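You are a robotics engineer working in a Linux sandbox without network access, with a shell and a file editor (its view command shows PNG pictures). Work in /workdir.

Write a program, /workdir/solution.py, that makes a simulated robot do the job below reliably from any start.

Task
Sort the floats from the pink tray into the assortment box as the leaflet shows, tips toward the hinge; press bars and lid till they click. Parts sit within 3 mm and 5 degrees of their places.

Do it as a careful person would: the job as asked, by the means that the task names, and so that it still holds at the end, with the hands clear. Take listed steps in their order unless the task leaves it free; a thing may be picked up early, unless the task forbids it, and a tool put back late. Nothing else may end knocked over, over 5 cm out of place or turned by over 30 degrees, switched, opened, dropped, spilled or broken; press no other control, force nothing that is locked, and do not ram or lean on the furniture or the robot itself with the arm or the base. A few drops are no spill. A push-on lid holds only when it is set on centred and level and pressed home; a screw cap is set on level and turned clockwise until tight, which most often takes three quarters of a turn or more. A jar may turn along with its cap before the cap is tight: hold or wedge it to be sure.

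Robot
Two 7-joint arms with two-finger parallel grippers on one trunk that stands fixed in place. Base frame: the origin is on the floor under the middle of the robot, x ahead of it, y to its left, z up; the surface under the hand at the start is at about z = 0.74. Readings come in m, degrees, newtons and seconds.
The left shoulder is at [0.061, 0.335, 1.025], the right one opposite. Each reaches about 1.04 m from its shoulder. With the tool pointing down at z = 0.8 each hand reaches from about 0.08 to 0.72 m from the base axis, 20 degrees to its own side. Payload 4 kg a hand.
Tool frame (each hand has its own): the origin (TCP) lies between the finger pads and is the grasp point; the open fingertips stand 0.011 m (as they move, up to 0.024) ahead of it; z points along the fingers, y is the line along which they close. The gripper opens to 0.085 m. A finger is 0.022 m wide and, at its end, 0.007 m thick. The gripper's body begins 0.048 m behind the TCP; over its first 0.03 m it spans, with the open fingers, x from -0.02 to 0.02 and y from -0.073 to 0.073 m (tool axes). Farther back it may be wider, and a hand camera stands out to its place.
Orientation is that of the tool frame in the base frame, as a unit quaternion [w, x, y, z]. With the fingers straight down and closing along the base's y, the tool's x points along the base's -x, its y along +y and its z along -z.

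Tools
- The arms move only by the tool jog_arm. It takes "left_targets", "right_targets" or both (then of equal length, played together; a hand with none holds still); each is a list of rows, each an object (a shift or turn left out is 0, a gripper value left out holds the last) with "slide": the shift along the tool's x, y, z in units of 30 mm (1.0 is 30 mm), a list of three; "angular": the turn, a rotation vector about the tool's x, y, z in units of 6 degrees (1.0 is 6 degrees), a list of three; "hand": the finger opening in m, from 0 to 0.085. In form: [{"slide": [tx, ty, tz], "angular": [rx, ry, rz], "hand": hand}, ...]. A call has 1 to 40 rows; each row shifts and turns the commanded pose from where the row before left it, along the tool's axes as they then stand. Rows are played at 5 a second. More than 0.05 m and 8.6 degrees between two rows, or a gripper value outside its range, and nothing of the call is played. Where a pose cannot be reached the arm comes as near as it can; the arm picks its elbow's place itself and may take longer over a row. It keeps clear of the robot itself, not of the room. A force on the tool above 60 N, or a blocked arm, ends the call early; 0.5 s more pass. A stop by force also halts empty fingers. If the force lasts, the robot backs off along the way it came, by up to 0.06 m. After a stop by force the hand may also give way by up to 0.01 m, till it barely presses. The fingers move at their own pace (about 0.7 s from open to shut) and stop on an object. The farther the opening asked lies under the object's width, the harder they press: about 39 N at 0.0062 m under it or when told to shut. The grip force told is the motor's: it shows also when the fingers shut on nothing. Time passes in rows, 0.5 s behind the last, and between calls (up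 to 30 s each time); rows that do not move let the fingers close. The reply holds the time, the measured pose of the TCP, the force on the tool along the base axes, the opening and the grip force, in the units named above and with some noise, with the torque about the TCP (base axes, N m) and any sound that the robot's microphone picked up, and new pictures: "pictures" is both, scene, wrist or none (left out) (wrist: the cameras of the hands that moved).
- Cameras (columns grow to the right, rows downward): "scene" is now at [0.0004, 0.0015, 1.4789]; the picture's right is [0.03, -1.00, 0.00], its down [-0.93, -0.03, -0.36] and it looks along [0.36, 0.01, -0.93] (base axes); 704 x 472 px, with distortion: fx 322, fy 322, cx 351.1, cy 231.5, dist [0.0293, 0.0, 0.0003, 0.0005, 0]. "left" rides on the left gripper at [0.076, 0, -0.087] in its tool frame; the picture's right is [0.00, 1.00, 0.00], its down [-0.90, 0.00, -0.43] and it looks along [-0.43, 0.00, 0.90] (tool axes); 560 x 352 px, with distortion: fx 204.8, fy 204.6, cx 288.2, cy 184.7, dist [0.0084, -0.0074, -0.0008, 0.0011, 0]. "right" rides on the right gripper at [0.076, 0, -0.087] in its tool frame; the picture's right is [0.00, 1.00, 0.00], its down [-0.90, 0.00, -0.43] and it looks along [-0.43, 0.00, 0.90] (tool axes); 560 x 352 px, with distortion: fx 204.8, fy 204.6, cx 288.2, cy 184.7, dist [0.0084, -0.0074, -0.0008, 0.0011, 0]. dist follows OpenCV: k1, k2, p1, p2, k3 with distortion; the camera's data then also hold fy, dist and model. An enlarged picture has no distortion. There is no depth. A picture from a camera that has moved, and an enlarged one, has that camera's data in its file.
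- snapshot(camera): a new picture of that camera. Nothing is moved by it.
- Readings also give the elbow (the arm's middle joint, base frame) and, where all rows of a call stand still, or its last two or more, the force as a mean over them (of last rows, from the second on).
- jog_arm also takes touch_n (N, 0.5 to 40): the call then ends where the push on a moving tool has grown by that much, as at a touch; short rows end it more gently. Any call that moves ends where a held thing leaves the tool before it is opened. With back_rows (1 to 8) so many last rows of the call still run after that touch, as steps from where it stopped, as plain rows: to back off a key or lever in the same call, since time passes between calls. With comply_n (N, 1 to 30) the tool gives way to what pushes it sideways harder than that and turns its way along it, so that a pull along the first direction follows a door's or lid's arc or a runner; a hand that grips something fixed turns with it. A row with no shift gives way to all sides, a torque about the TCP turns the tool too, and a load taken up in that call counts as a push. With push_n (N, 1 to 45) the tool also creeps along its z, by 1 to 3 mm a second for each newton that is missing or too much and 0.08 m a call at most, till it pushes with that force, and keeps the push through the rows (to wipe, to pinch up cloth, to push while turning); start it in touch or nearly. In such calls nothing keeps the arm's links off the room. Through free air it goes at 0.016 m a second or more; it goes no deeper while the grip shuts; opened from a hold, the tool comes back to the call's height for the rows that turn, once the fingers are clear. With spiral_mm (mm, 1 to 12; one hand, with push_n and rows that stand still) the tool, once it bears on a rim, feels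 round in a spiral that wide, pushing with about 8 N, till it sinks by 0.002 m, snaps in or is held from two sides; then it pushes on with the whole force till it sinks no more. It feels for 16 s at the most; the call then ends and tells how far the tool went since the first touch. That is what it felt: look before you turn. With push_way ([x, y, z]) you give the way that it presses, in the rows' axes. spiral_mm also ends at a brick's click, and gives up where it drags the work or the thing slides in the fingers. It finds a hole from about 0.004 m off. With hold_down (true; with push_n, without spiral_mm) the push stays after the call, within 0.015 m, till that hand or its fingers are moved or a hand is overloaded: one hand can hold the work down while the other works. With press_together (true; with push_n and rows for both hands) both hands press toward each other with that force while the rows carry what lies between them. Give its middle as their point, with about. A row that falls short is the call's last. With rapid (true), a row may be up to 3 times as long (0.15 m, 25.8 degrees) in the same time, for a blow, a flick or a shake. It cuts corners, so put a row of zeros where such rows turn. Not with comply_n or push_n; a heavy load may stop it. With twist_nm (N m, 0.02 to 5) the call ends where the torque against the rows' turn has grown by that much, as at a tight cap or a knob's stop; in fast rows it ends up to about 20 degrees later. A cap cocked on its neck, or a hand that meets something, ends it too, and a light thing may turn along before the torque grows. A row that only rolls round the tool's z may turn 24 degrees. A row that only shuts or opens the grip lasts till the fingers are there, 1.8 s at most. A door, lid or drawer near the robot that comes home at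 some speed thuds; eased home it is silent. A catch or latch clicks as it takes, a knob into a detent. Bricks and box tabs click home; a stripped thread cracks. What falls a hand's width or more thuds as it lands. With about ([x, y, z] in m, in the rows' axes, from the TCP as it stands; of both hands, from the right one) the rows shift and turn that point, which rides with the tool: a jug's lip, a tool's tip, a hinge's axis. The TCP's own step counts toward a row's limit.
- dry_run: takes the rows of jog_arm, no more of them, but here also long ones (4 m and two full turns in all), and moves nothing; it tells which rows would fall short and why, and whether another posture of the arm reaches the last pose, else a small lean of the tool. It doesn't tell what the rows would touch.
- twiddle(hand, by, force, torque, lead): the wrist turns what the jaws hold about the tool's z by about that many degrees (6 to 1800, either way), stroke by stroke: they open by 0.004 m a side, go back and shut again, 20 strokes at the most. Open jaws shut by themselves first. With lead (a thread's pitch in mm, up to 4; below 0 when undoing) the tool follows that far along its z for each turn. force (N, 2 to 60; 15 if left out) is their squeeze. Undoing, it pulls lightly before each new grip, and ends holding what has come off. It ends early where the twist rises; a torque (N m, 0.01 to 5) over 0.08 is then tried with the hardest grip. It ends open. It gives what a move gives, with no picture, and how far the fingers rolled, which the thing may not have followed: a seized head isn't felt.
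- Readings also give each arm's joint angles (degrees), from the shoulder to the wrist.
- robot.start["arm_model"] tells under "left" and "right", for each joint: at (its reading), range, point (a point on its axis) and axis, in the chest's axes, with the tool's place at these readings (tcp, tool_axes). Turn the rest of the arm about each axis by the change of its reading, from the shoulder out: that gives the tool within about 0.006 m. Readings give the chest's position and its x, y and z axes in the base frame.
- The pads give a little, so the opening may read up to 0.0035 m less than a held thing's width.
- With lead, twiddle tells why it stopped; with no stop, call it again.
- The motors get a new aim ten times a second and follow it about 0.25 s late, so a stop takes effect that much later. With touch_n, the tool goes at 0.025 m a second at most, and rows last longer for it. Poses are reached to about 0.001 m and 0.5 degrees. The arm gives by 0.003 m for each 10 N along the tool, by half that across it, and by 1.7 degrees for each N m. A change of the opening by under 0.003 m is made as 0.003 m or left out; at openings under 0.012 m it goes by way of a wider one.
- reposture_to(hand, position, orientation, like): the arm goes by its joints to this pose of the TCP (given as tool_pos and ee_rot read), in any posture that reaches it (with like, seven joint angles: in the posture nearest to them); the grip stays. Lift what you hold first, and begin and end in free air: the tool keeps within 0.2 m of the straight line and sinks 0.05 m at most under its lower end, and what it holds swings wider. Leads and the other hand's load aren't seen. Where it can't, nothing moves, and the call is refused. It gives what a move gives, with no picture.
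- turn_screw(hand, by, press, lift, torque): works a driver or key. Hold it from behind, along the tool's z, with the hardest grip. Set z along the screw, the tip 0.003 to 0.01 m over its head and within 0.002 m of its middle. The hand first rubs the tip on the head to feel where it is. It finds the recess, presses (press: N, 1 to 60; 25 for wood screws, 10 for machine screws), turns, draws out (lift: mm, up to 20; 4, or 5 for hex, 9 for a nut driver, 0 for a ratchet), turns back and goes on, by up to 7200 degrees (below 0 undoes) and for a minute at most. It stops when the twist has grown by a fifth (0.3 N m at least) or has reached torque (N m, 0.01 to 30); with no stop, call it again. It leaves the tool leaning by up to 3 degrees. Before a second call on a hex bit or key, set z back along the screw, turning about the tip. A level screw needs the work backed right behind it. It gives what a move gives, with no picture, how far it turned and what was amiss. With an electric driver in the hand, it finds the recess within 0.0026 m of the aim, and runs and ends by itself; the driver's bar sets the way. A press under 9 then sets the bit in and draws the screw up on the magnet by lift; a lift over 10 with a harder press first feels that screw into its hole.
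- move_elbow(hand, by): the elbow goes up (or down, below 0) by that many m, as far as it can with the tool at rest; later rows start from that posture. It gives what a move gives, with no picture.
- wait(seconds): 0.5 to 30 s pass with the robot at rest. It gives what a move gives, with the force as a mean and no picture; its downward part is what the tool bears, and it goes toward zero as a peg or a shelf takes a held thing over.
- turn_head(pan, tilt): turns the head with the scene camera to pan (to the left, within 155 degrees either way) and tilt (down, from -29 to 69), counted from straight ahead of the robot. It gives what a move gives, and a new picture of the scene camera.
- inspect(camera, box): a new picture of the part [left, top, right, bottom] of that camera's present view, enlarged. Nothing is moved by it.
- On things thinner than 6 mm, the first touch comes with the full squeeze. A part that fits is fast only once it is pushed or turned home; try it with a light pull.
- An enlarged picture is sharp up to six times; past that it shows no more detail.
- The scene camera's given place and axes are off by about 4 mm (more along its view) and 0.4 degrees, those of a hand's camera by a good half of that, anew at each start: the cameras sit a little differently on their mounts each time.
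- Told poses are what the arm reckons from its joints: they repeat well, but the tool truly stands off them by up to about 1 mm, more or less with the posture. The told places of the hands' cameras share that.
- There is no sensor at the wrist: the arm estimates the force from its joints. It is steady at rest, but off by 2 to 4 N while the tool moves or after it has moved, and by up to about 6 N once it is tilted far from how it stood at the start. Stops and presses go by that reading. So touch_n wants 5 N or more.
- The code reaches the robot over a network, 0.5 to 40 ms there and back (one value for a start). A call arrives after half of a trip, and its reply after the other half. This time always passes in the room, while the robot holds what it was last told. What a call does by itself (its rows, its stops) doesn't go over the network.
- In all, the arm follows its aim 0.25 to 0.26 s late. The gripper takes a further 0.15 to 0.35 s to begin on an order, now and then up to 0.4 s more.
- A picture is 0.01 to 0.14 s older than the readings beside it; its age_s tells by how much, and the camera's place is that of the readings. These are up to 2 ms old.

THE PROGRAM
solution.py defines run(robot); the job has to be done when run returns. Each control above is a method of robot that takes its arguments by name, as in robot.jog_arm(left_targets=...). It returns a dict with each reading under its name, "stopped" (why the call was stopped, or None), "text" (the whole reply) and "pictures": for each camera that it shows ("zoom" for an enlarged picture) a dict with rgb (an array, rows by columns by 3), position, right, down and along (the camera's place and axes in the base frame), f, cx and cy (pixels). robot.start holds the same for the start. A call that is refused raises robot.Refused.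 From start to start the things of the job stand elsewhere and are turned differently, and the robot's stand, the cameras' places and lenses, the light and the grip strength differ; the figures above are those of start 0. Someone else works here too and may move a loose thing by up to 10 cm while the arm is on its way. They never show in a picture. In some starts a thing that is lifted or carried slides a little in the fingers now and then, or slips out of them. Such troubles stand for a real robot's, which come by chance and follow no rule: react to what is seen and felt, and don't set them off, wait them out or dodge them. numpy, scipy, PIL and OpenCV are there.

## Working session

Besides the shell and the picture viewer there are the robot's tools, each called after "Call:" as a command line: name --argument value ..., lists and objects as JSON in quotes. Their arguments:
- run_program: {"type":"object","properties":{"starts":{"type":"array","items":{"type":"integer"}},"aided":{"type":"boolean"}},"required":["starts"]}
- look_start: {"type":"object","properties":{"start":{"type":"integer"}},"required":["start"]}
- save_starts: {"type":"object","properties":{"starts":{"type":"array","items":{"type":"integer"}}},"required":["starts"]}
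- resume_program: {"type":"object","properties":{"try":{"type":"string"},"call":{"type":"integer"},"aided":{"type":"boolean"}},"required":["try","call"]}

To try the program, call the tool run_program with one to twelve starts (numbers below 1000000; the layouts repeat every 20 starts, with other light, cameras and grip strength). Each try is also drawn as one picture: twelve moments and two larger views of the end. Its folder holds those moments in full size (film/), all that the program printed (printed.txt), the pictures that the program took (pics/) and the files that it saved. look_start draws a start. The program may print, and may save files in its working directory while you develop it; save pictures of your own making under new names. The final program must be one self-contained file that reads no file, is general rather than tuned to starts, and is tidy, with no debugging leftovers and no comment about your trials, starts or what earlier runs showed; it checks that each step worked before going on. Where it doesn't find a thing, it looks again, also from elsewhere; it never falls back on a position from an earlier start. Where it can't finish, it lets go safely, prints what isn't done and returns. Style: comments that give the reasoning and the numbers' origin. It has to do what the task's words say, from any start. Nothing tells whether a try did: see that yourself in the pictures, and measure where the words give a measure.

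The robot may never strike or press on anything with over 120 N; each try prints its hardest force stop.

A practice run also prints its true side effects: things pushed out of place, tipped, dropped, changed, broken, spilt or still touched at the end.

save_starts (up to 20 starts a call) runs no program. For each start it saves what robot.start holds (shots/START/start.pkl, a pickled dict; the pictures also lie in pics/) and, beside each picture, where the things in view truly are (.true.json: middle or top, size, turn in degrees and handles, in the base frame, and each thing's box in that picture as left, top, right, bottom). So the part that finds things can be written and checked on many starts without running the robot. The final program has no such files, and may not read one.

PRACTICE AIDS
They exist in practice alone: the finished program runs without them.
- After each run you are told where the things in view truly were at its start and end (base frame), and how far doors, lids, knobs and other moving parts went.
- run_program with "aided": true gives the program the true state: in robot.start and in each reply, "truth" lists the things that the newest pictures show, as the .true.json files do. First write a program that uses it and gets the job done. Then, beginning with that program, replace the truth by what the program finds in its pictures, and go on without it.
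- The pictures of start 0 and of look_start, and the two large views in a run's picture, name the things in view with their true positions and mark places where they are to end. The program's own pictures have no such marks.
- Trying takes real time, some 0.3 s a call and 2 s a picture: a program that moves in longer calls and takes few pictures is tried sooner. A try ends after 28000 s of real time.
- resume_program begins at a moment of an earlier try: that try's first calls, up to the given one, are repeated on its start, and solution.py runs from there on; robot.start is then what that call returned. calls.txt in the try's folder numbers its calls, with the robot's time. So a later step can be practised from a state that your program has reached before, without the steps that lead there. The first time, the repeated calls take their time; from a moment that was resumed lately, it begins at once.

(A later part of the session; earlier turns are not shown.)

Call:
run_program --starts '[261,276,268,269]' --aided true

```text
start 261: the program ran to its end; ended at 458 s after 218 calls; force stops 0; side effects: none; picture: runs/066_start261/film.png
truly, at the start (base frame, m): assortment box middle [0.488, 0.04, 0.757], turned -82.0 degrees; big wooden float middle [0.623, 0.233, 0.751], turned -7.0 degrees; big wooden float middle [0.623, 0.343, 0.751], turned 13.0 degrees; big wooden float middle [0.45, 0.233, 0.751], turned -169.0 degrees; big pink float middle [0.623, 0.288, 0.75], turned 170.0 degrees; big pink float middle [0.623, 0.398, 0.75], turned -7.0 degrees; big pink float middle [0.451, 0.288, 0.75], turned 7.0 degrees; big lime float middle [0.538, 0.398, 0.751], turned 177.0 degrees; big lime float middle [0.452, 0.343, 0.751],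 turned 178.0 degrees; big lime float middle [0.45, 0.398, 0.751], turned -16.0 degrees; big orange float middle [0.535, 0.343, 0.753], turned -3.0 degrees; big orange float middle [0.535, 0.233, 0.753], turned -13.0 degrees; big orange float middle [0.535, 0.287, 0.753], turned 14.0 degrees; long divider middle [0.518, -0.147, 0.761], turned 1.0 degrees; short divider middle [0.519, -0.187, 0.761], turned 1.0 degrees; keeper bar middle [0.454, -0.247, 0.754], turned 1.0 degrees
truly, at the end (base frame, m): assortment box middle [0.488, 0.04, 0.757], turned -82.0 degrees; big wooden float middle [0.624, 0.307, 0.751], turned -1.0 degrees; big wooden float middle [0.624, 0.415, 0.751], turned 13.0 degrees; big wooden float middle [0.456, 0.306, 0.751], turned -179.0 degrees; big pink float middle [0.624, 0.36, 0.75], turned 171.0 degrees; big pink float middle [0.623, 0.472, 0.75], turned 0.0 degrees; big pink float middle [0.453, 0.356, 0.75], turned 8.0 degrees; big lime float middle [0.536, 0.469, 0.751], turned 180.0 degrees; big lime float middle [0.452, 0.411, 0.751], turned 179.0 degrees; big lime float middle [0.449, 0.468, 0.751], turned 1.0 degrees; big orange float middle [0.538, 0.418, 0.753], turned 6.0 degrees; big orange float middle [0.536, 0.306, 0.753], turned 2.0 degrees; big orange float middle [0.533, 0.373, 0.753], turned 25.0 degrees; long divider middle [0.518, -0.147, 0.761], turned 1.0 degrees; short divider middle [0.519, -0.187, 0.761], turned 1.0 degrees; keeper bar middle [0.454, -0.247, 0.754], turned 1.0 degrees
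pushed l(-89,116,-4) l(-1,117,176) p(86,103,-1)
    lime float ['loose', '12.4']
    lime float ['e was no room to tak', 'loose', '13.7']
    pink float ['firm', '12.4']
after l(-89,80,0) l(-1,80,180) p(86,82,-1)
pushed w(-84,-115,-175) o(-2,-114,-12) w(86,-116,-4)
    wooden float ['loose', '14.5']
    wooden float ['e was no room to tak', 'loose', '14.5']
    orange float ['fingers have not cau', 'e was no room to tak', 'firm', '17.2']
after w(-83,-80,180) o(-3,-81,1) w(86,-82,-2)

start 276: the program ran to its end; ended at 581 s after 287 calls; force stops 0; side effects: none; picture: runs/066_start276/film.png
truly, at the start (base frame, m): assortment box middle [0.43, 0.029, 0.757], turned -83.0 degrees; big wooden float middle [0.573, 0.232, 0.751], turned -7.0 degrees; big wooden float middle [0.573, 0.343, 0.751], turned 13.0 degrees; big wooden float middle [0.401, 0.232, 0.751], turned -169.0 degrees; big pink float middle [0.573, 0.288, 0.75], turned 170.0 degrees; big pink float middle [0.573, 0.397, 0.75], turned -7.0 degrees; big pink float middle [0.401, 0.288, 0.75], turned 7.0 degrees; big lime float middle [0.488, 0.397, 0.751], turned 177.0 degrees; big lime float middle [0.402, 0.342, 0.751], turned 178.0 degrees; big lime float middle [0.4, 0.398, 0.751], turned -16.0 degrees; big orange float middle [0.501, 0.339, 0.753], turned -106.0 degrees; big orange float middle [0.485, 0.233, 0.753], turned -13.0 degrees; big orange float middle [0.485, 0.287, 0.753], turned 14.0 degrees; long divider middle [0.472, -0.145, 0.761], turned 0.0 degrees; short divider middle [0.472, -0.185, 0.761], turned 0.0 degrees; keeper bar middle [0.449, -0.35, 0.746], turned -169.0 degrees
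truly, at the end (base frame, m): assortment box middle [0.43, 0.029, 0.757], turned -83.0 degrees; big wooden float middle [0.575, 0.302, 0.751], turned -3.0 degrees; big wooden float middle [0.576, 0.414, 0.751], turned 8.0 degrees; big wooden float middle [0.405, 0.301, 0.751], turned 174.0 degrees; big pink float middle [0.575, 0.35, 0.75], turned 167.0 degrees; big pink float middle [0.581, 0.466, 0.75], turned -5.0 degrees; big pink float middle [0.404, 0.355, 0.75], turned 5.0 degrees; big lime float middle [0.496, 0.471, 0.751], turned 169.0 degrees; big lime float middle [0.407, 0.411, 0.751], turned 175.0 degrees; big lime float middle [0.407, 0.465, 0.751], turned 3.0 degrees; big orange float middle [0.537, 0.396, 0.753], turned -98.0 degrees; big orange float middle [0.483, 0.295, 0.753], turned -5.0 degrees; big orange float middle [0.492, 0.348, 0.753], turned 17.0 degrees; long divider middle [0.472, -0.145, 0.761], turned 0.0 degrees; short divider middle [0.472, -0.185, 0.761], turned 0.0 degrees; keeper bar middle [0.449, -0.35, 0.746], turned -169.0 degrees
pushed l(-92,117,-4) l(1,89,172) p(88,88,-5)
    lime float ['fingers have not cau', 'e was no room to tak', 'loose', '13.1']
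after l(-88,80,4) l(1,89,172) p(88,88,-5)
pushed w(-81,-115,-174) o(-2,-105,-10) w(86,-110,-9)
    wooden float ['left arm was stopped', 'e was no room to tak', 'loose', '13.6']
    wooden float ['wooden float has sli', 'wooden float has sli', 'fingers have not cau', 'firm', '14.7']
    orange float ['fingers have not cau', 'e was no room to tak', 'loose', '16.1']
after w(-81,-80,177) o(-3,-80,-1) w(90,-68,1)

start 268: the program ran to its end; ended at 716 s after 333 calls; force stops 0; side effects: none; picture: runs/066_start268/film.png
truly, at the start (base frame, m): assortment box middle [0.419, -0.03, 0.757], turned -91.0 degrees; big wooden float middle [0.563, 0.177, 0.751], turned -10.0 degrees; big wooden float middle [0.569, 0.287, 0.751], turned 9.0 degrees; big wooden float middle [0.39, 0.187, 0.751], turned -172.0 degrees; big pink float middle [0.565, 0.232, 0.75], turned 167.0 degrees; big pink float middle [0.572, 0.342, 0.75], turned -10.0 degrees; big pink float middle [0.394, 0.242, 0.75], turned 4.0 degrees; big lime float middle [0.487, 0.347, 0.751], turned 174.0 degrees; big lime float middle [0.398, 0.297, 0.751], turned 174.0 degrees; big lime float middle [0.399, 0.352, 0.751], turned -19.0 degrees; big orange float middle [0.481, 0.292, 0.753], turned -6.0 degrees; big orange float middle [0.475, 0.183, 0.753], turned -16.0 degrees; big orange float middle [0.481, 0.246, 0.753], turned -136.0 degrees; long divider middle [0.472, -0.195, 0.761], turned 0.0 degrees; short divider middle [0.472, -0.235, 0.761], turned 0.0 degrees; keeper bar middle [0.348, -0.262, 0.754], turned -84.0 degrees
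truly, at the end (base frame, m): assortment box middle [0.419, -0.03, 0.757], turned -91.0 degrees; big wooden float middle [0.562, 0.215, 0.751], turned -3.0 degrees; big wooden float middle [0.569, 0.324, 0.751], turned -1.0 degrees; big wooden float middle [0.392, 0.227, 0.751], turned 174.0 degrees; big pink float middle [0.565, 0.271, 0.75], turned 167.0 degrees; big pink float middle [0.574, 0.379, 0.75], turned -5.0 degrees; big pink float middle [0.395, 0.279, 0.75], turned 4.0 degrees; big lime float middle [0.489, 0.384, 0.751], turned 176.0 degrees; big lime float middle [0.398, 0.335, 0.751], turned 174.0 degrees; big lime float middle [0.383, 0.358, 0.751], turned -31.0 degrees; big orange float middle [0.485, 0.332, 0.753], turned 1.0 degrees; big orange float middle [0.475, 0.221, 0.753], turned -3.0 degrees; big orange float middle [0.477, 0.286, 0.753], turned -132.0 degrees; long divider middle [0.472, -0.195, 0.761], turned 0.0 degrees; short divider middle [0.472, -0.235, 0.761], turned 0.0 degrees; keeper bar middle [0.348, -0.262, 0.754], turned -84.0 degrees
pushed l(-90,118,-4) l(1,105,172) p(90,104,0)
    lime float ['e was no room to tak', 'lime float has slipp', 'fingers have not cau', 'e was no room to tak', 'left arm was stopped', 'left arm was stopped', 'left arm was stopped', 'left arm was stopped']
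    lime float ['firm', '13.5']
    pink float ['firm', '12.5']
after l(2,81,179) p(88,81,-2)
pushed w(-85,-116,-176) o(-1,-114,-11) w(86,-116,-5)
    wooden float ['left arm was stopped', 'wooden float has sli', 'firm', '14.9']
    wooden float ['wooden float has sli', 'loose', '15.2']
    orange float ['fingers have not cau', 'fingers have not cau', 'firm', '17.2']
after w(-86,-80,178) o(-2,-81,1) w(87,-82,0)

start 269: the program ran to its end; ended at 351 s after 173 calls; force stops 0; side effects: none; picture: runs/066_start269/film.png
truly, at the start (base frame, m): assortment box middle [0.477, 0.037, 0.757], turned -87.0 degrees; big wooden float middle [0.614, 0.231, 0.751], turned -8.0 degrees; big wooden float middle [0.616, 0.341, 0.751], turned 12.0 degrees; big wooden float middle [0.441, 0.234, 0.751], turned -170.0 degrees; big pink float middle [0.614, 0.286, 0.75], turned 169.0 degrees; big pink float middle [0.617, 0.396, 0.75], turned -8.0 degrees; big pink float middle [0.443, 0.289, 0.75], turned 6.0 degrees; big lime float middle [0.531, 0.397, 0.751], turned 176.0 degrees; big lime float middle [0.444, 0.344, 0.751], turned 177.0 degrees; big lime float middle [0.444, 0.399, 0.751], turned -17.0 degrees; big orange float middle [0.528, 0.342, 0.753], turned -4.0 degrees; big orange float middle [0.526, 0.233, 0.753], turned -14.0 degrees; big orange float middle [0.527, 0.287, 0.753], turned 13.0 degrees; long divider middle [0.521, -0.14, 0.761], turned 0.0 degrees; short divider middle [0.521, -0.18, 0.761], turned 0.0 degrees; keeper bar middle [0.493, -0.371, 0.746], turned 108.0 degrees
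truly, at the end (base frame, m): assortment box middle [0.477, 0.037, 0.757], turned -87.0 degrees; big wooden float middle [0.618, 0.276, 0.751], turned 3.0 degrees; big wooden float middle [0.614, 0.386, 0.751], turned 4.0 degrees; big wooden float middle [0.447, 0.274, 0.751], turned 178.0 degrees; big pink float middle [0.616, 0.326, 0.75], turned 171.0 degrees; big pink float middle [0.616, 0.439, 0.75], turned 0.0 degrees; big pink float middle [0.445, 0.327, 0.75], turned 7.0 degrees; big lime float middle [0.531, 0.446, 0.751], turned 174.0 degrees; big lime float middle [0.445, 0.382, 0.751], turned 178.0 degrees; big lime float middle [0.443, 0.439, 0.751], turned 2.0 degrees; big orange float middle [0.529, 0.396, 0.753], turned 6.0 degrees; big orange float middle [0.533, 0.288, 0.753], turned 0.0 degrees; big orange float middle [0.517, 0.369, 0.753], turned 18.0 degrees; long divider middle [0.521, -0.14, 0.761], turned 0.0 degrees; short divider middle [0.521, -0.18, 0.761], turned 0.0 degrees; keeper bar middle [0.493, -0.371, 0.746], turned 108.0 degrees
pushed l(-87,118,-5) l(2,90,174) p(87,93,0)
    lime float ['e was no room to tak', 'loose', '12.8']
    pink float ['firm', '12.4']
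after l(-88,82,2) l(1,89,174) p(87,82,-0)
pushed w(-86,-116,-175) o(0,-68,1) w(86,-116,-4)
    wooden float ['loose', '14.4']
    wooden float ['loose', '14.4']
after w(-84,-81,178) o(2,-68,0) w(89,-79,3)
```

```bash
cd /workdir; ls; ls runs | tail -30; cat mk.sh; grep -n "stopped" runs/066_start268/log.txt runs/066_start276/log.txt | head -40
```

```text
__pycache__
at.sh
br.sh
dev
dm.py
e.py
ed.py
lg.sh
lgn.sh
mk.sh
mont.py
oc.sh
oc2.sh
old
om.py
pics
runs
shots
sm.py
solution.py
src
start0
tr.sh
val
062_start260
062_start261
062_start262
062_start263
062_start264
062_start265
062_start266
062_start267
062_start268
062_start269
063_start270
063_start271
063_start272
063_start273
063_start274
063_start275
063_start276
063_start277
063_start278
063_start279
064_start261
064_start268
064_start276
065_start261
065_start268
065_start276
066_start261
066_start268
066_start269
066_start276
#!/bin/bash
# mk.sh [extra files]: build solution.py from src plus extras
cd /workdir; cat src/*.py > dev/lib.py; cat src/*.py "$@" > solution.py; python3 -m py_compile solution.py
runs/066_start268/log.txt:75:   jog#26 l 20 {'touch_n': 6} t63 [396.8 384.2 781. ] y177 w0.0 g28 F [-0.5  2.1  2.1] j [  12   34   29 -130] stopped in row 20 (left hand): touch 
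runs/066_start268/log.txt:81:   jog#31 l 21 {'touch_n': 6} t74 [570.7 372.6 780. ] y176 w0.0 g28 F [-0.4  0.8  2. ] j [  11   47   26 -150] stopped in row 21 (left hand): touch 
runs/066_start268/log.txt:110:   jog#47 l 12 {'touch_n': 6} t117 [573.8 348.1 775.8] y176 w0.0 g31 F [-0.5  1.3  1.4] j [  11   47   22 -154] stopped in row 12 (left hand): touch 
runs/066_start268/log.txt:143:   jog#59 l 20 {'touch_n': 6} t149 [401.9 438.7 780.9] y-7 w0.0 g28 F [-0.7  0.2  2.7] j [-24  33  -8  14] stopped in row 19 (left hand): touch 
runs/066_start268/log.txt:162:   jog#73 l 5  t174 [391.1 421.6 784.1] y168 w6.3 g0 F [ 1.3  0.  -0.2] j [-12  37 -25 111] stopped in row 2 (left hand): the held thing left the tool; the commanded pose is now the measured one 
runs/066_start268/log.txt:212:   jog#108 l 21 {'touch_n': 6} t242 [402.4 437.4 780.9] y80 w0.0 g30 F [-0.5  0.3  2. ] j [ -8  33  12 -46] stopped in row 21 (left hand): touch 
runs/066_start268/log.txt:230:   jog#121 l 1  t266 [389.6 424.5 772.3] y163 w13.2 g9 F [0.5 0.6 1.6] j [ -8  37 -18 107] stopped in row 1 (left hand): the held thing left the tool; the commanded pose is now the measured one 
runs/066_start268/log.txt:231:   jog#122 l 2  t267 [385.3 410.7 803.7] y163 w7.3 g0 F [ 1.  -0.3  0.5] j [ -7  32 -21 116] stopped in row 2 (left hand): the held thing left the tool; the commanded pose is now the measured one 
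runs/066_start268/log.txt:253:   jog#137 l 1  t302 [389.8 425.  773.8] y162 w11.9 g5 F [ 1.1 -0.3  0.7] j [-12  38 -22 108] stopped in row 1 (left hand): the held thing left the tool; the commanded pose is now the measured one 
runs/066_start268/log.txt:254:   jog#138 l 2  t303 [383.4 408.7 814. ] y162 w19.5 g1 F [ 1.2 -0.9  0.3] j [-12  31 -26 120] stopped in row 2 (left hand): the held thing left the tool; the commanded pose is now the measured one 
runs/066_start268/log.txt:316:   jog#176 l 21 {'touch_n': 6} t385 [387.6 236.6 782.3] y175 w0.0 g30 F [-1.   1.6  2.3] j [-18  43 -49 113] stopped in row 21 (left hand): touch 
runs/066_start268/log.txt:324:   jog#183 l 21 {'touch_n': 6} t399 [566.  223.6 782.5] y175 w0.0 g28 F [-0.8  0.8  2.6] j [  1  47 -16 159] stopped in row 21 (left hand): touch 
runs/066_start268/log.txt:398:   jog#226 l 5  t505 [392.8 222.3 803.9] y0 w21.5 g1 F [-1.4  0.3  1.3] j [-11  32 -11  40] stopped in row 5 (left hand): the held thing left the tool; the commanded pose is now the measured one 
runs/066_start268/log.txt:442:   jog#257 l 5  t565 [556.4 200.6 788.1] y171 w1.7 g0 F [-2.5  0.6  0.6] j [  20   51   34 -130] stopped in row 3 (left hand): the held thing left the tool; the commanded pose is now the measured one 
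runs/066_start268/log.txt:484:   jog#287 l 12 {'touch_n': 6} t636 [466.3 200.3 777.5] y167 w20.1 g0 F [-0.3  0.4  1. ] j [  37   42   35 -139] stopped in row 12 (left hand): touch 
runs/066_start268/log.txt:487:   jog#290 l 5 {'touch_n': 6} t639 [465.9 200.  777.2] y167 w20.1 g0 F [-0.1  0.   1. ] j [  37   42   35 -139] stopped in row 5 (left hand): touch 
runs/066_start268/log.txt:489:   jog#292 l 1  t642 [466.7 199.8 780.2] y167 w13.5 g28 F [-0.6  0.7  0.6] j [  37   41   35 -139] stopped in row 1 (left hand): the held thing left the tool; the commanded pose is now the measured one 
runs/066_start268/log.txt:505:   jog#304 l 12 {'touch_n': 6} t671 [471.  199.9 777.6] y162 w20.5 g0 F [-0.3  1.8  2.9] j [  44   46   47 -126] stopped in row 12 (left hand): touch 
runs/066_start268/log.txt:508:   jog#307 l 5 {'touch_n': 6} t674 [471.6 200.7 777.5] y162 w20.5 g0 F [-0.3  1.3  2.6] j [  44   46   47 -126] stopped in row 3 (left hand): touch 
runs/066_start268/log.txt:510:   jog#309 l 1  t677 [473.3 199.9 782.8] y162 w7.3 g6 F [-0.4  1.2  7.9] j [  44   46   47 -126] stopped in row 1 (left hand): the held thing left the tool; the commanded pose is now the measured one 
runs/066_start276/log.txt:106:   jog#33 l 21 {'touch_n': 6} t78 [393.7 454.4 780.4] y-180 w0.0 g23 F [-0.1 -0.4  0.2] j [   0   35   29 -124] stopped in row 21 (left hand): touch 
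runs/066_start276/log.txt:112:   jog#38 l 21 {'touch_n': 6} t90 [569.2 454.  778.7] y-180 w0.0 g23 F [-0.5 -0.7  2.6] j [   1   48   26 -145] stopped in row 21 (left hand): touch 
runs/066_start276/log.txt:141:   jog#54 l 12 {'touch_n': 6} t132 [571.3 430.6 781.1] y-180 w0.0 g24 F [-0.4 -1.1  0.7] j [   3   47   24 -149] stopped in row 11 (left hand): touch 
runs/066_start276/log.txt:174:   jog#69 l 12 {'touch_n': 6} t166 [391.8 509.8 773.4] y176 w16.1 g0 F [-0.5 -1.   2. ] j [-30  41 -28 117] stopped in row 12 (left hand): touch 
runs/066_start276/log.txt:199:   jog#86 l 21 {'touch_n': 6} t198 [397.9 521.2 780.2] y86 w0.0 g26 F [ 0.2 -0.1  1.7] j [-19  35  14 -39] stopped in row 21 (left hand): touch 
runs/066_start276/log.txt:246:   jog#113 l 21 {'touch_n': 6} t255 [398.3 320.4 781.8] y179 w0.0 g26 F [-0.8 -0.6  2.3] j [  19   32   23 -150] stopped in row 21 (left hand): touch 
runs/066_start276/log.txt:251:   jog#117 l 21 {'touch_n': 6} t265 [575.9 317.3 781.3] y178 w0.0 g23 F [-1.5 -0.1  0.4] j [  17   47   27 -156] stopped in row 21 (left hand): touch 
runs/066_start276/log.txt:283:   jog#136 l 12 {'touch_n': 6} t311 [482.9 339.3 773.1] y178 w0.0 g26 F [ 1.4 -0.9  0.7] j [  15   40   25 -149] stopped in row 12 (left hand): touch 
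runs/066_start276/log.txt:318:   jog#154 l 1  t343 [574.7 287.8 772.8] y168 w0.0 g0 F [0.6 1.1 0.2] j [   1   52   17 -130] stopped in row 1 (left hand): the held thing left the tool; the commanded pose is now the measured one 
runs/066_start276/log.txt:334:   jog#162 l 21 {'touch_n': 6} t363 [565.3 257.9 781. ] y-7 w0.0 g23 F [-0.1 -0.4  1. ] j [ 2 45 -8 -7] stopped in row 21 (left hand): touch 
runs/066_start276/log.txt:376:   jog#194 l 5  t419 [405.8 290.5 788.7] y3 w0.0 g9 F [ 0.8 -0.3  0.6] j [-26  37 -16  39] stopped in row 3 (left hand): the held thing left the tool; the commanded pose is now the measured one 
runs/066_start276/log.txt:397:   jog#208 l 5  t446 [403.2 296.6 801.3] y2 w8.5 g0 F [-0.2 -0.3 -0.4] j [-25  34 -13  40] stopped in row 5 (left hand): the held thing left the tool; the commanded pose is now the measured one 
runs/066_start276/log.txt:412:   jog#216 l 12 {'touch_n': 6} t463 [412.4 277.2 779.3] y-26 w18.4 g0 F [ 0.4 -0.7  2.2] j [ 1 33 -8  6] stopped in row 12 (left hand): touch 
runs/066_start276/log.txt:415:   jog#219 l 7 {'touch_n': 6} t467 [412.4 277.1 779.1] y-26 w18.4 g0 F [ 1.6 -0.8  0.4] j [ 1 33 -8  6] stopped in row 5 (left hand): touch 
runs/066_start276/log.txt:429:   jog#229 l 12 {'touch_n': 6} t483 [413.9 278.5 776.8] y-27 w19.1 g0 F [0.2 0.5 2.5] j [ -6  35 -13  18] stopped in row 12 (left hand): touch 
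runs/066_start276/log.txt:440:   jog#239 l 24 {'touch_n': 6} t499 [401.3 303.  771.4] y-4 w14.7 g18 F [ 0.9 -0.4  2.9] j [-6 34 -7  6] stopped in row 24 (left hand): touch 
runs/066_start276/log.txt:478:   jog#265 l 21 {'touch_n': 6} t544 [478.  260.5 784.3] y-20 w0.0 g23 F [ 0.7 -0.4  1.2] j [ 7 37 -2  8] stopped in row 21 (left hand): touch 
```

```bash
cd /workdir; cat src/50_arm.py; cat dev/wall3.py; cat dev/hook.py
```

```text
# ---------------------------------------------------------------- arms

class Trouble(Exception):
    """A step went wrong in a way that a fresh look and another attempt may mend."""


ROW_SHIFT, ROW_TURN, WIDE = 0.03, 6, 0.085
HOVER = 0.035  # fingertips this far above a part on the table clear the box's rim
# The hand camera's nominal place in the tool frame.
MOUNT = Pose(np.array([75.75, 0, -87]) * MM, rot([-19.99, -19.99, 88.36]))


class Arm:
    """One arm: absolute moves on top of jog_arm's relative rows, reach tests and its camera."""

    def __init__(self, robot, side):
        self.robot, self.side, self.reply = robot, side, robot.start
        model = robot.start["arm_model"][side]
        chest = Pose(robot.start["chest position"], np.array(robot.start["chest axes"]).T)
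        self.zero, self.limits = np.array(model["at"]), np.array(model["range"])
        self.pivots, self.axes = chest(model["point"]), np.array(model["axis"]) @ chest.R.T
        self.home = chest @ Pose(model["tcp"], np.array(model["tool_axes"]).T)
        self.lens = View(robot.start["pictures"][side])
        self.mount, self.gains, self.heard, self.stuck = MOUNT, np.ones(3), "", False
        self.aim = self.pose  # the commanded pose, from which rows count
        # The part in the fingers, and its pose in the tool frame: as last measured, and as it was taken.
        self.part = self.held = self.taken = None
        # Parked out to its side, the arm is clear of the scene camera's view and of the other arm. Nearer to
        # the shoulder the upper arm would stand upright, where it is free to swivel into odd postures.
        self.sign = 1 if side == "left" else -1
        self.parking = level((0.4, self.sign * 0.55, 1.06), -self.sign * 120) @ Pose(R=DOWN)

    def read(self, name):
        return np.array(self.reply[f"{self.side}_{name}"], float)

    @property
    def pose(self):
        return Pose(self.read("tool_pos"), Rotation.from_quat(np.roll(self.read("ee_rot"), -1)).as_matrix())

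    @property
    def joints(self):
        return self.read("joint angles")

    @property
    def width(self):
        return float(self.read("width"))

    @property
    def clicked(self):
        return "click" in self.heard or "snap" in self.heard

    def forward(self, joints):
        """Tool pose and Jacobian at these joint readings."""
        link, pivots, axes = Pose(), [], []
        for pivot, axis, turn in zip(self.pivots, self.axes, joints - self.zero):
            pivots.append(link(pivot))
            axes.append(link.R @ axis)
            R = rot(axis * turn)
            link = link @ Pose(pivot - R @ pivot, R)
        tool = link @ self.home
        return tool, np.vstack([np.cross(axes, tool.p - np.array(pivots)).T, np.array(axes).T])

    def posture(self, pose):
        """Joint angles that reach pose with the elbow straight up (third joint at 0), or None."""
        wrist = pose(self.home.inv()(self.pivots[5]))
        joints = np.array([heading(wrist - self.pivots[0]) * self.axes[0, 2], 40, 0, 80, 0, 60, 0.])
        tool, jacobian = self.forward(joints)
        turn = tool.R.T @ pose.R
        joints[6] = heading([turn[0, 0] + turn[1, 1], turn[1, 0] - turn[0, 1]]) * (jacobian[3:, 6] @ tool.R[:, 2])
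        for _ in range(30):
            tool, jacobian = self.forward(joints)
            error = np.r_[pose.p - tool.p, np.radians(rotvec(pose.R @ tool.R.T))]
            if np.abs(error).max() < 0.5 * MM:
                return wrap(joints)
            jacobian[:, 2] = 0
            step = np.degrees(np.linalg.solve(jacobian.T @ jacobian + 1e-4 * np.eye(7), jacobian.T @ error))
            joints += step * min(1, 25 / np.abs(step).max())
        return None

    def reaches(self, *poses):
        """Whether all poses leave the joints 2 degrees to spare.

        The last joint is left out: a small swing of the elbow bridges the 10 degrees it lacks of a turn.
        """
        low, high = self.limits[:6].T
        return all(joints is not None and np.all((low + 2 < joints[:6]) & (joints[:6] < high - 2))
                   for joints in map(self.posture, poses))

    def raised(self, pose, height):
        """pose drawn back along the fingers to that height; a leaning hand is righted as far as its reach demands."""
        lean = unit(np.cross(Z, pose.R[:, 2]) + 1e-9) * np.degrees(np.arccos(min(1, -pose.R[2, 2])))
        for share in np.linspace(0, 1, 1 + int(norm(lean) / 5)):
            top = Pose(pose.p, rot(share * lean) @ pose.R)
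            top = top.backed(max(0, (top.p[2] - height) / top.R[2, 2]))
            if self.reaches(top):
                break
        return top

    def spin_to(self, start, goal):
        """The turn about the fingers (seen from above) from start to goal that keeps the last joint off its stops."""
        turn = goal.R @ start.R.T
        short = heading([turn[0, 0] + turn[1, 1], turn[1, 0] - turn[0, 1]])
        here, there = self.posture(start), self.posture(goal)
        if there is None:
            return short
        here = self.joints if here is None else here
        now = self.joints[6] + wrap(here[6] - self.joints[6])
        swing = (there[0] - here[0]) * self.axes[0, 2]
        sign = -np.sign(self.axes[6] @ self.home.R[:, 2])

        def cost(spin):
            guess = now + sign * (spin - swing)
            return max(abs(guess + wrap(there[6] - guess)), 182) + abs(spin) / 1000

        return min((short, short - 360, short + 360), key=cost)

    @staticmethod
    def line(start, goal, step=0.04, spin=0):
        """Poses on the way from start to goal, at most step and 7.5 degrees apart (a row allows 8.6)."""
        rest = rotvec(goal.R @ rot(spin * Z) @ start.R.T)
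        count = int(max(norm(goal.p - start.p) / step, (abs(spin) + norm(rest)) / 7.5)) + 1
        return [Pose(start.p + t * (goal.p - start.p), rot(t * rest) @ start.R @ rot(-t * spin * Z))
                for t in np.linspace(0, 1, count + 1)[1:]]

    def rebase(self):
        """Counts further rows from the measured pose. A turn within the arm's own accuracy is ignored."""
        turned = norm(rotvec(self.aim.R.T @ self.pose.R)) > 0.7
        self.aim = self.pose if turned else Pose(self.pose.p, self.aim.R)

    def jog(self, rows, **options):
        """Plays rows; returns whether a touch ended them. Any other stop, or a lost load, is trouble."""
        self.reply = self.robot.jog_arm(**{f"{self.side}_targets": rows}, **options)
        self.heard += str(self.reply.get("heard") or "")
        for row in rows:
            slide, angular = (np.array(row.get(key, 0 * X)) for key in ("slide", "angular"))
            self.aim = self.aim @ Pose(slide * ROW_SHIFT, rot(angular * ROW_TURN))
        if self.reply["stopped"] or norm(self.pose.p - self.aim.p) > 5 * MM:
            self.rebase()
        if self.part and self.width < self.part.squeeze + 0.7 * MM:
            part, self.part = self.part, None
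            raise Trouble(f"the {part.name} has slipped from the fingers")
        if self.reply["stopped"] and "touch_n" not in options:
            raise Trouble(f"the {self.side} arm was stopped: {self.reply['stopped']}")
        return bool(self.reply["stopped"])

    def follow(self, poses, opening=None, **options):
        """Plays the poses as rows; opening is one value or one for each."""
        for first in range(0, len(poses), 40):
            if first and len(self.line(self.aim, poses[first], 0.044)) > 1:
                self.settle(poses[first - 1])
            way = [self.aim] + poses[first:first + 40]
            steps = [a.inv() @ b for a, b in zip(way, way[1:])]
            rows = [{"slide": (s.p / ROW_SHIFT).tolist(), "angular": (rotvec(s.R) / ROW_TURN).tolist()} for s in steps]
            if opening is not None:
                for row, value in zip(rows, np.broadcast_to(opening, len(poses))[first:]):
                    row["hand"] = float(value)
            if self.jog(rows, **options):
                return True
        return False

    def settle(self, goal, play=1.5 * MM):
        """Lets the arm come to rest at goal, and then makes up for what is missing, as after a push."""
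        for attempt in range(3):
            if norm(self.pose.p - goal.p) > play:
                if attempt:
                    self.rebase()
                self.follow(self.line(self.aim, goal) + [goal])
        if norm(self.pose.p - goal.p) > 2 * play:
            self.stuck = True
            raise Trouble(f"the {self.side} arm does not reach {goal.p.round(2)}")

    def trim(self, goal):
        """Aims finely over goal. Sticking joints jump when they let go, so only half the miss is added."""
        for _ in range(2):
            miss = (self.pose.p - goal.p) * (1, 1, 0)
            if norm(miss) > 0.45 * MM:
                self.aim = self.aim.moved(miss / 2)
                self.follow([goal.at_height(self.aim.p[2])] * 2)

    def move(self, goal, step=0.04):
        self.follow(self.line(self.aim, goal, step))
        self.settle(goal)

    def feel(self, goal, step=2 * MM, force=6):
        """Moves toward goal until something is touched. Short rows keep the late stop gentle."""
        way = unit(goal.p - self.aim.p + 1e-9)
        touched = self.follow(self.line(self.aim, goal, step), touch_n=force)
        self.aim = self.aim.moved(way * ((self.pose.p - self.aim.p) @ way))  # such a call ends a little short
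        return touched

    def straighten(self):
        """Raises the elbow, which drifts sideways as the hand turns. A twisted arm starts afresh from parking."""
        if abs(self.joints[2]) > 30:
            with suppress(self.robot.Refused):
                self.reply = self.robot.move_elbow(hand=self.side, by=0.2)
        if abs(self.joints[2]) > 70 or self.stuck:
            self.stuck, clear = False, self.raised(self.aim, self.aim.p[2] + 0.05)
            self.follow(self.line(self.aim, clear))
            self.follow(self.line(self.aim, level(clear.p, clear.yaw).at_height(self.parking.p[2]) @ Pose(R=DOWN)))
            with suppress(self.robot.Refused):
                self.reply = self.robot.reposture_to(
                    hand=self.side, position=self.parking.p.tolist(), like=self.posture(self.parking).tolist(),
                    orientation=np.roll(Rotation.from_matrix(self.parking.R).as_quat(), 1).tolist())
            self.aim = self.pose

    def grip(self, opening):
        with suppress(Trouble):  # a part that passes from one hand to the other is told as a stop
            self.jog([{"hand": float(opening)}])

    def take(self, part, pose):
        """Shuts the fingers on the part at pose; they draw it to their middle, and their gap must fit it."""
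        self.grip(part.squeeze)
        for _ in range(8 * part.flat):
            if self.width > 2 * part.half[1] + 2 * MM:  # the fingertips have met the ribs that it lies on
                self.grip(self.width + 4 * MM)
                self.follow([self.aim.backed(MM)])
                self.grip(part.squeeze)
        self.jog([{}])
        if not max(part.squeeze + MM, 2 * part.half[1] - 4 * MM) < self.width < 2 * part.half[1] + 5 * MM:
            self.let_go()
            raise Trouble(f"the fingers have not caught the {part.name}")
        self.part, self.heard = part, ""
        self.held = self.taken = held = self.pose.inv() @ pose
        held.p[1] = 0
        if part not in FLOATS:  # its flat sides come to lie against the pads
            held.R = rot(np.degrees(np.arcsin(np.cross(held.R[:, 1], np.sign(held.R[1, 1]) * Y)))) @ held.R

    def let_go(self):
        """Opens just enough to free the load, so that the fingers stay off its neighbours, and draws back."""
        gap, self.part = (2 if self.part in FLOATS else 4) * MM, None
        self.grip(min(self.width + gap, WIDE))
        self.move(self.aim.backed(HOVER), 8 * MM)

    def look(self, points):
        """An enlarged picture of the points by this hand's camera; its tool is the tool's pose then."""
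        window = self.lens.window(points, self.pose @ self.mount)
        view = View(self.robot.inspect(camera=self.side, box=window)["pictures"]["zoom"], self.gains)
        # The picture's axes are told more finely than the tool's quaternion.
        view.tool = Pose(self.pose.p, view.pose.R @ MOUNT.R.T)
        view.pose = view.tool @ self.mount
        return view

    def calibrate(self):
        """How well the wide open pads' outline (22 mm wide, 11 mm ahead) fits, and the camera's mount by it."""
        view = self.look(self.pose(corners(0.014, 0.056, (-0.03, 0.014))))
        edges = joined([segment(np.array(a) * MM + y * Y, np.array(b) * MM + y * Y, outward, 0.5 * MM)
                        for y in (-self.width / 2, self.width / 2)
                        for a, b, outward in (((-11, 0, -24), (-11, 0, 8), -X), ((-8, 0, 11), (8, 0, 11), Z))])
        seen, [share] = fit_outline([view], view.tool, lambda *_: [(edges, darkness)],
                                    (3, 3, 3, 0.3, 0.3, 0.3), (5, 3, 1.5, 0.7, 0.4))
        return share, seen.inv() @ view.pose


def _rep(self,tag,side=0):
    fl=self.view_tray(); t=self.bench.tray
    _b.print(tag,' '.join('%s(%.0f,%.0f,%.0f)'%(f.part.name[0],*((t.inv()@f.pose).p[:2]/MM),(t.inv()@f.pose).yaw) for f in sorted(fl,key=lambda f:(round(t.inv()(f.pose.p)[0]/0.087),f.pose.p[1])) if t.inv()(f.pose.p)[1]*side>0.06))
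    return fl
def _towall(self,side,fl):
    arm,t=self.left,self.bench.tray
    for f in fl:
        x,y,_=t.inv()(f.pose(f.part.belly*X))
        if y*side>0.06:
            tool=pointing_at((t@level((x,y-side*0.024,0),180)).at_height(TRAY_FLOOR+2*MM))
            self.go(arm,tool.backed(HOVER),0); arm.feel(tool,3*MM)
            arm.feel(tool.moved(t.R[:,1]*(side*(TRAY_HALF[1]-11*MM-2*f.part.radius-6*MM)-(y-side*0.024))),1.5*MM,12)
            arm.move(arm.aim.moved(0.03*Z-side*3*MM*t.R[:,1]),5*MM)


def _tocorner(self,f):
    arm,t=self.left,self.bench.tray
    x,y,_=t.inv()(f.pose(f.part.belly*X)); x0=t.inv()(f.pose.p)[0]
    tool=pointing_at((t@level((x,y,0),180)).at_height(TRAY_FLOOR+2*f.part.radius))
    self.drag(arm,tool,(np.sign(x)*(TRAY_HALF[0]-0.013-f.part.half[0])-x0)*t.R[:,0])
_note=Bench.note; _only=[None]
def _n2(self,things,centre,radius):
    if _only[0] is not None: things=[f for f in things if f.part not in FLOATS or norm((self.tray.inv()(f.pose.p)-_only[0])[:2])<0.04]
    return _note(self,things,centre,radius)
Bench.note=_n2
def _w(self):
    self.persist(self.calibrate, self.left)
    self.persist(self.find_box)
    self.persist(self.view_box, self.left)
    b=self.bench
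    self.clear_tray(); self.draw_tray(0.04*b.tray.R[:,1])
    fl=self.view_tray()
    for side in (1,-1):
        if b.box.p[0]<0.45:
            for f in fl:
                x,y,_=b.tray.inv()(f.pose.p)
                if y*side>0.06 and abs(x)>0.05: _tocorner(self,f)
            fl=self.view_tray()
        _towall(self,side,fl); fl=_rep(self,'pushed',side); b.vacated=[]
        for f,at in [(f,b.tray.inv()(f.pose.p)) for f in fl]:
            if at[1]*side<0.09: continue
            place=next(p for p in PLACES if p.part is f.part); _only[0]=at; notes=[]
            b.loose=[g for g in b.loose if g.part is not f.part]+[f]
            b.vacated=[Thing(f.part,f.part.lying(b.tray@level((np.clip(at[0],-.087,.087),side*0.083,0),0),TRAY_FLOOR),1)]
            for k in range(8):
                try:
                    arm,thing,view,grasp=self.pick(place)
                    arm.move(arm.aim.backed(HOVER),8*MM); notes.append('firm' if grasp.firm else 'loose'); notes.append('%.1f'%(arm.width/MM)); self.put_back(arm); break
                except Trouble as t: notes.append(str(t)[4:24]); b.doubts=[]
            _b.print('   ',f.part.name,notes)
        _only[0]=None; fl=_rep(self,'after',side)
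Job.work=_w
Job.finish=lambda self:None


import pickle as _pk, sys as _sys, time as _time, builtins as _b
_n=[0]; _truth=[None]; _J=[None]; _log=open('log.txt','w',buffering=1); _t0=_time.time()
def print(*a,**k):
    _b.print(*a,file=_log)
    if str(a[0]).startswith(('Trying','Giving','Not done','The ')): _b.print(*a)
np.set_printoptions(suppress=True,precision=1,linewidth=170)
def P(p): return '(%s|%s)'%(' '.join('%.1f'%v for v in p.p/MM),' '.join('%.1f'%v for v in rotvec(p.R)))
def T(t): return '%s%s %s %.2f'%(t.part.name if t.part else 'box','' if getattr(t.part,'fallen',1) else '*',P(t.pose),t.score)
def dump(name,view,**kw):
    _n[0]+=1; name='v%03d_%s'%(_n[0],name); view.name=name
    d=dict(png=cv2.imencode('.png',view.rgb.clip(0,255).astype(np.uint8))[1],told=(view.pose.p,view.pose.R),pose=(view.pose.p,view.pose.R),focal=view.focal,centre=view.centre,truth=_truth[0])
    if hasattr(view,'tool'): kw['tool']=view.tool
    if _J[0].bench.box: kw['box']=_J[0].bench.box
    for k,v in kw.items(): d[k]=('P',v.p,v.R) if isinstance(v,Pose) else v
    _pk.dump(d,open(name+'.pkl','wb')); print('  view',name)
_calls=[0]
class _R:
    def __init__(s,r): s.r=r; s.start=r.start; s.Refused=r.Refused
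    def __getattr__(s,k):
        def f(**a):
            _calls[0]+=1; r=getattr(s.r,k)(**a)
            if r.get('truth') and r.get('pictures'): _truth[0]=r['truth']
            if k=='inspect' and a['camera']=='scene': dump('scene',View(r['pictures']['zoom']))
            if k=='move_elbow': print('   elbow',r[a['hand']+'_joint angles'],r[a['hand']+'_tool_pos'],r['t'])
            return r
        return f
_jog=Arm.jog
def _j(self,rows,**o):
    try: return _jog(self,rows,**o)
    finally:
        r=self.reply
        print('   jog#%d'%_calls[0],self.side[0],len(rows),o or '','t%.0f'%r['t'],self.pose.p/MM,'y%.0f'%self.pose.yaw,'w%.1f'%(self.width/MM),'g%.0f'%self.read('finger_force'),'F',self.read('contact_force'),'j',self.joints[[0,1,2,6]].astype(int),(r.get('stopped') or '').replace('the force on the tool changed by as much as was asked; the commanded pose now lies on the row\'s line, as far along as the tool got','touch'),r.get('heard') or '')
Arm.jog=_j
_look=Arm.look
def _l(self,pts):
    v=_look(self,pts); dump(_sys._getframe(1).f_code.co_name,v,held=self.held if self.part else None,part=self.part and self.part.name,width=self.width); return v
Arm.look=_l
def _wrap(owner,name,after,before=None):
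    f=owner[name] if isinstance(owner,dict) else getattr(owner,name)
    def g(*a,**k):
        s=before(*a) if before else None
        r=f(*a,**k)
        if after: after(r,s,*a)
        return r
    if isinstance(owner,dict): owner[name]=g
    else: setattr(owner,name,g)
def _true(t):
    c=[q for q in _truth[0] or [] if (t.part.name if t.part else 'box') in q['name']]
    if not c: return ''
    q=min(c,key=lambda q:norm(np.array(q['centre'])-t.pose.p)); return 'err %s %.0f'%((t.pose.p-q['centre'])/MM,wrap(t.pose.yaw-q['yaw'],180))
def _fit(r,s,*a):
    c=_sys._getframe(2).f_code.co_name
    if c in('pick','measure_load'): print('  fit',c,T(r),'d',P(a[2].inv()@r.pose),_true(r))
    if c=='check_side':
        e=a[2].inv()@r.pose; x=''
        if _truth[0] and any(r.part.name in q['name'] for q in _truth[0]) and any('box' in q['name'] for q in _truth[0]):
            b=[q for q in _truth[0] if 'box' in q['name']][0]; q=min([q for q in _truth[0] if r.part.name in q['name']],key=lambda q:norm(np.array(q['centre'])-r.pose.p))
            x='true '+P((level((*b['centre'][:2],FLOOR),_J[0].bench.box.yaw)@_J[0].bench.box.inv()@a[2]).inv()@level(q['centre'],q['yaw']))
        print('   chk',r.part.name,P(e),'%.2f'%r.score,x)
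_wrap(Float,'fit',_fit); _wrap(Block,'fit',_fit)
_wrap(globals(),'fit_box',lambda r,s,*a:print('  fit_box',T(r),_true(r)))
_wrap(globals(),'find_tray',lambda r,s,*a:print('  tray',r and P(r)))
_wrap(Arm,'calibrate',lambda r,s,a:print('  calib',a.side,'%.2f'%r[0],P(MOUNT.inv()@r[1])))
_wrap(Bench,'note',lambda r,s,b,things,*a:[print('   seen','+' if any(t is q for q in r) else '-',T(t),_true(t)) for t in things if t.score>.42])
_wrap(Bench,'plan_grasp',lambda r,s,b,a,t,*x:_sys._getframe(2).f_code.co_name=='pick' and print('  grasp',r and (P(r.tool),round(r.opening/MM),r.firm,round(r.cost,1))))
_wrap(Bench,'plan_drag',lambda r,s,*a:print('  dragplan',r and (P(r[0]),r[1]/MM)))
_wrap(Job,'press',lambda r,s,*a:print('  press',r[0],'%.1f'%(r[1]/MM)))
_wrap(Job,'measure_load',lambda r,s,j,a:print('  load',P(a.held),'change',P(s.inv()@a.held)),lambda j,a:a.held)
for _k in ('install','close_lid','return_tray','draw_tray','clear_tray','hand_over','put_back','find_box','insert','check_box','drag','make_room'):
    _wrap(Job,_k,None,lambda j,*a,_k=_k:print('==' if _k in('install','close_lid','return_tray') else ' -',_k,*[('%d %s'%(PLACES.index(x),x.part.name) if isinstance(x,Place) else x/MM if isinstance(x,np.ndarray) else '') for x in a],'#%d real %.0f'%(_calls[0],_time.time()-_t0)))
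_init=Job.__init__
def _i(self,robot): _J[0]=self; _init(self,_R(robot))
Job.__init__=_i
_finish=Job.finish
def _f(self):
    _finish(self)
    r=self.robot.snapshot(camera='scene')
    if r.get('truth'): _pk.dump(r['truth'],open('end.pkl','wb'))
Job.finish=_f
```

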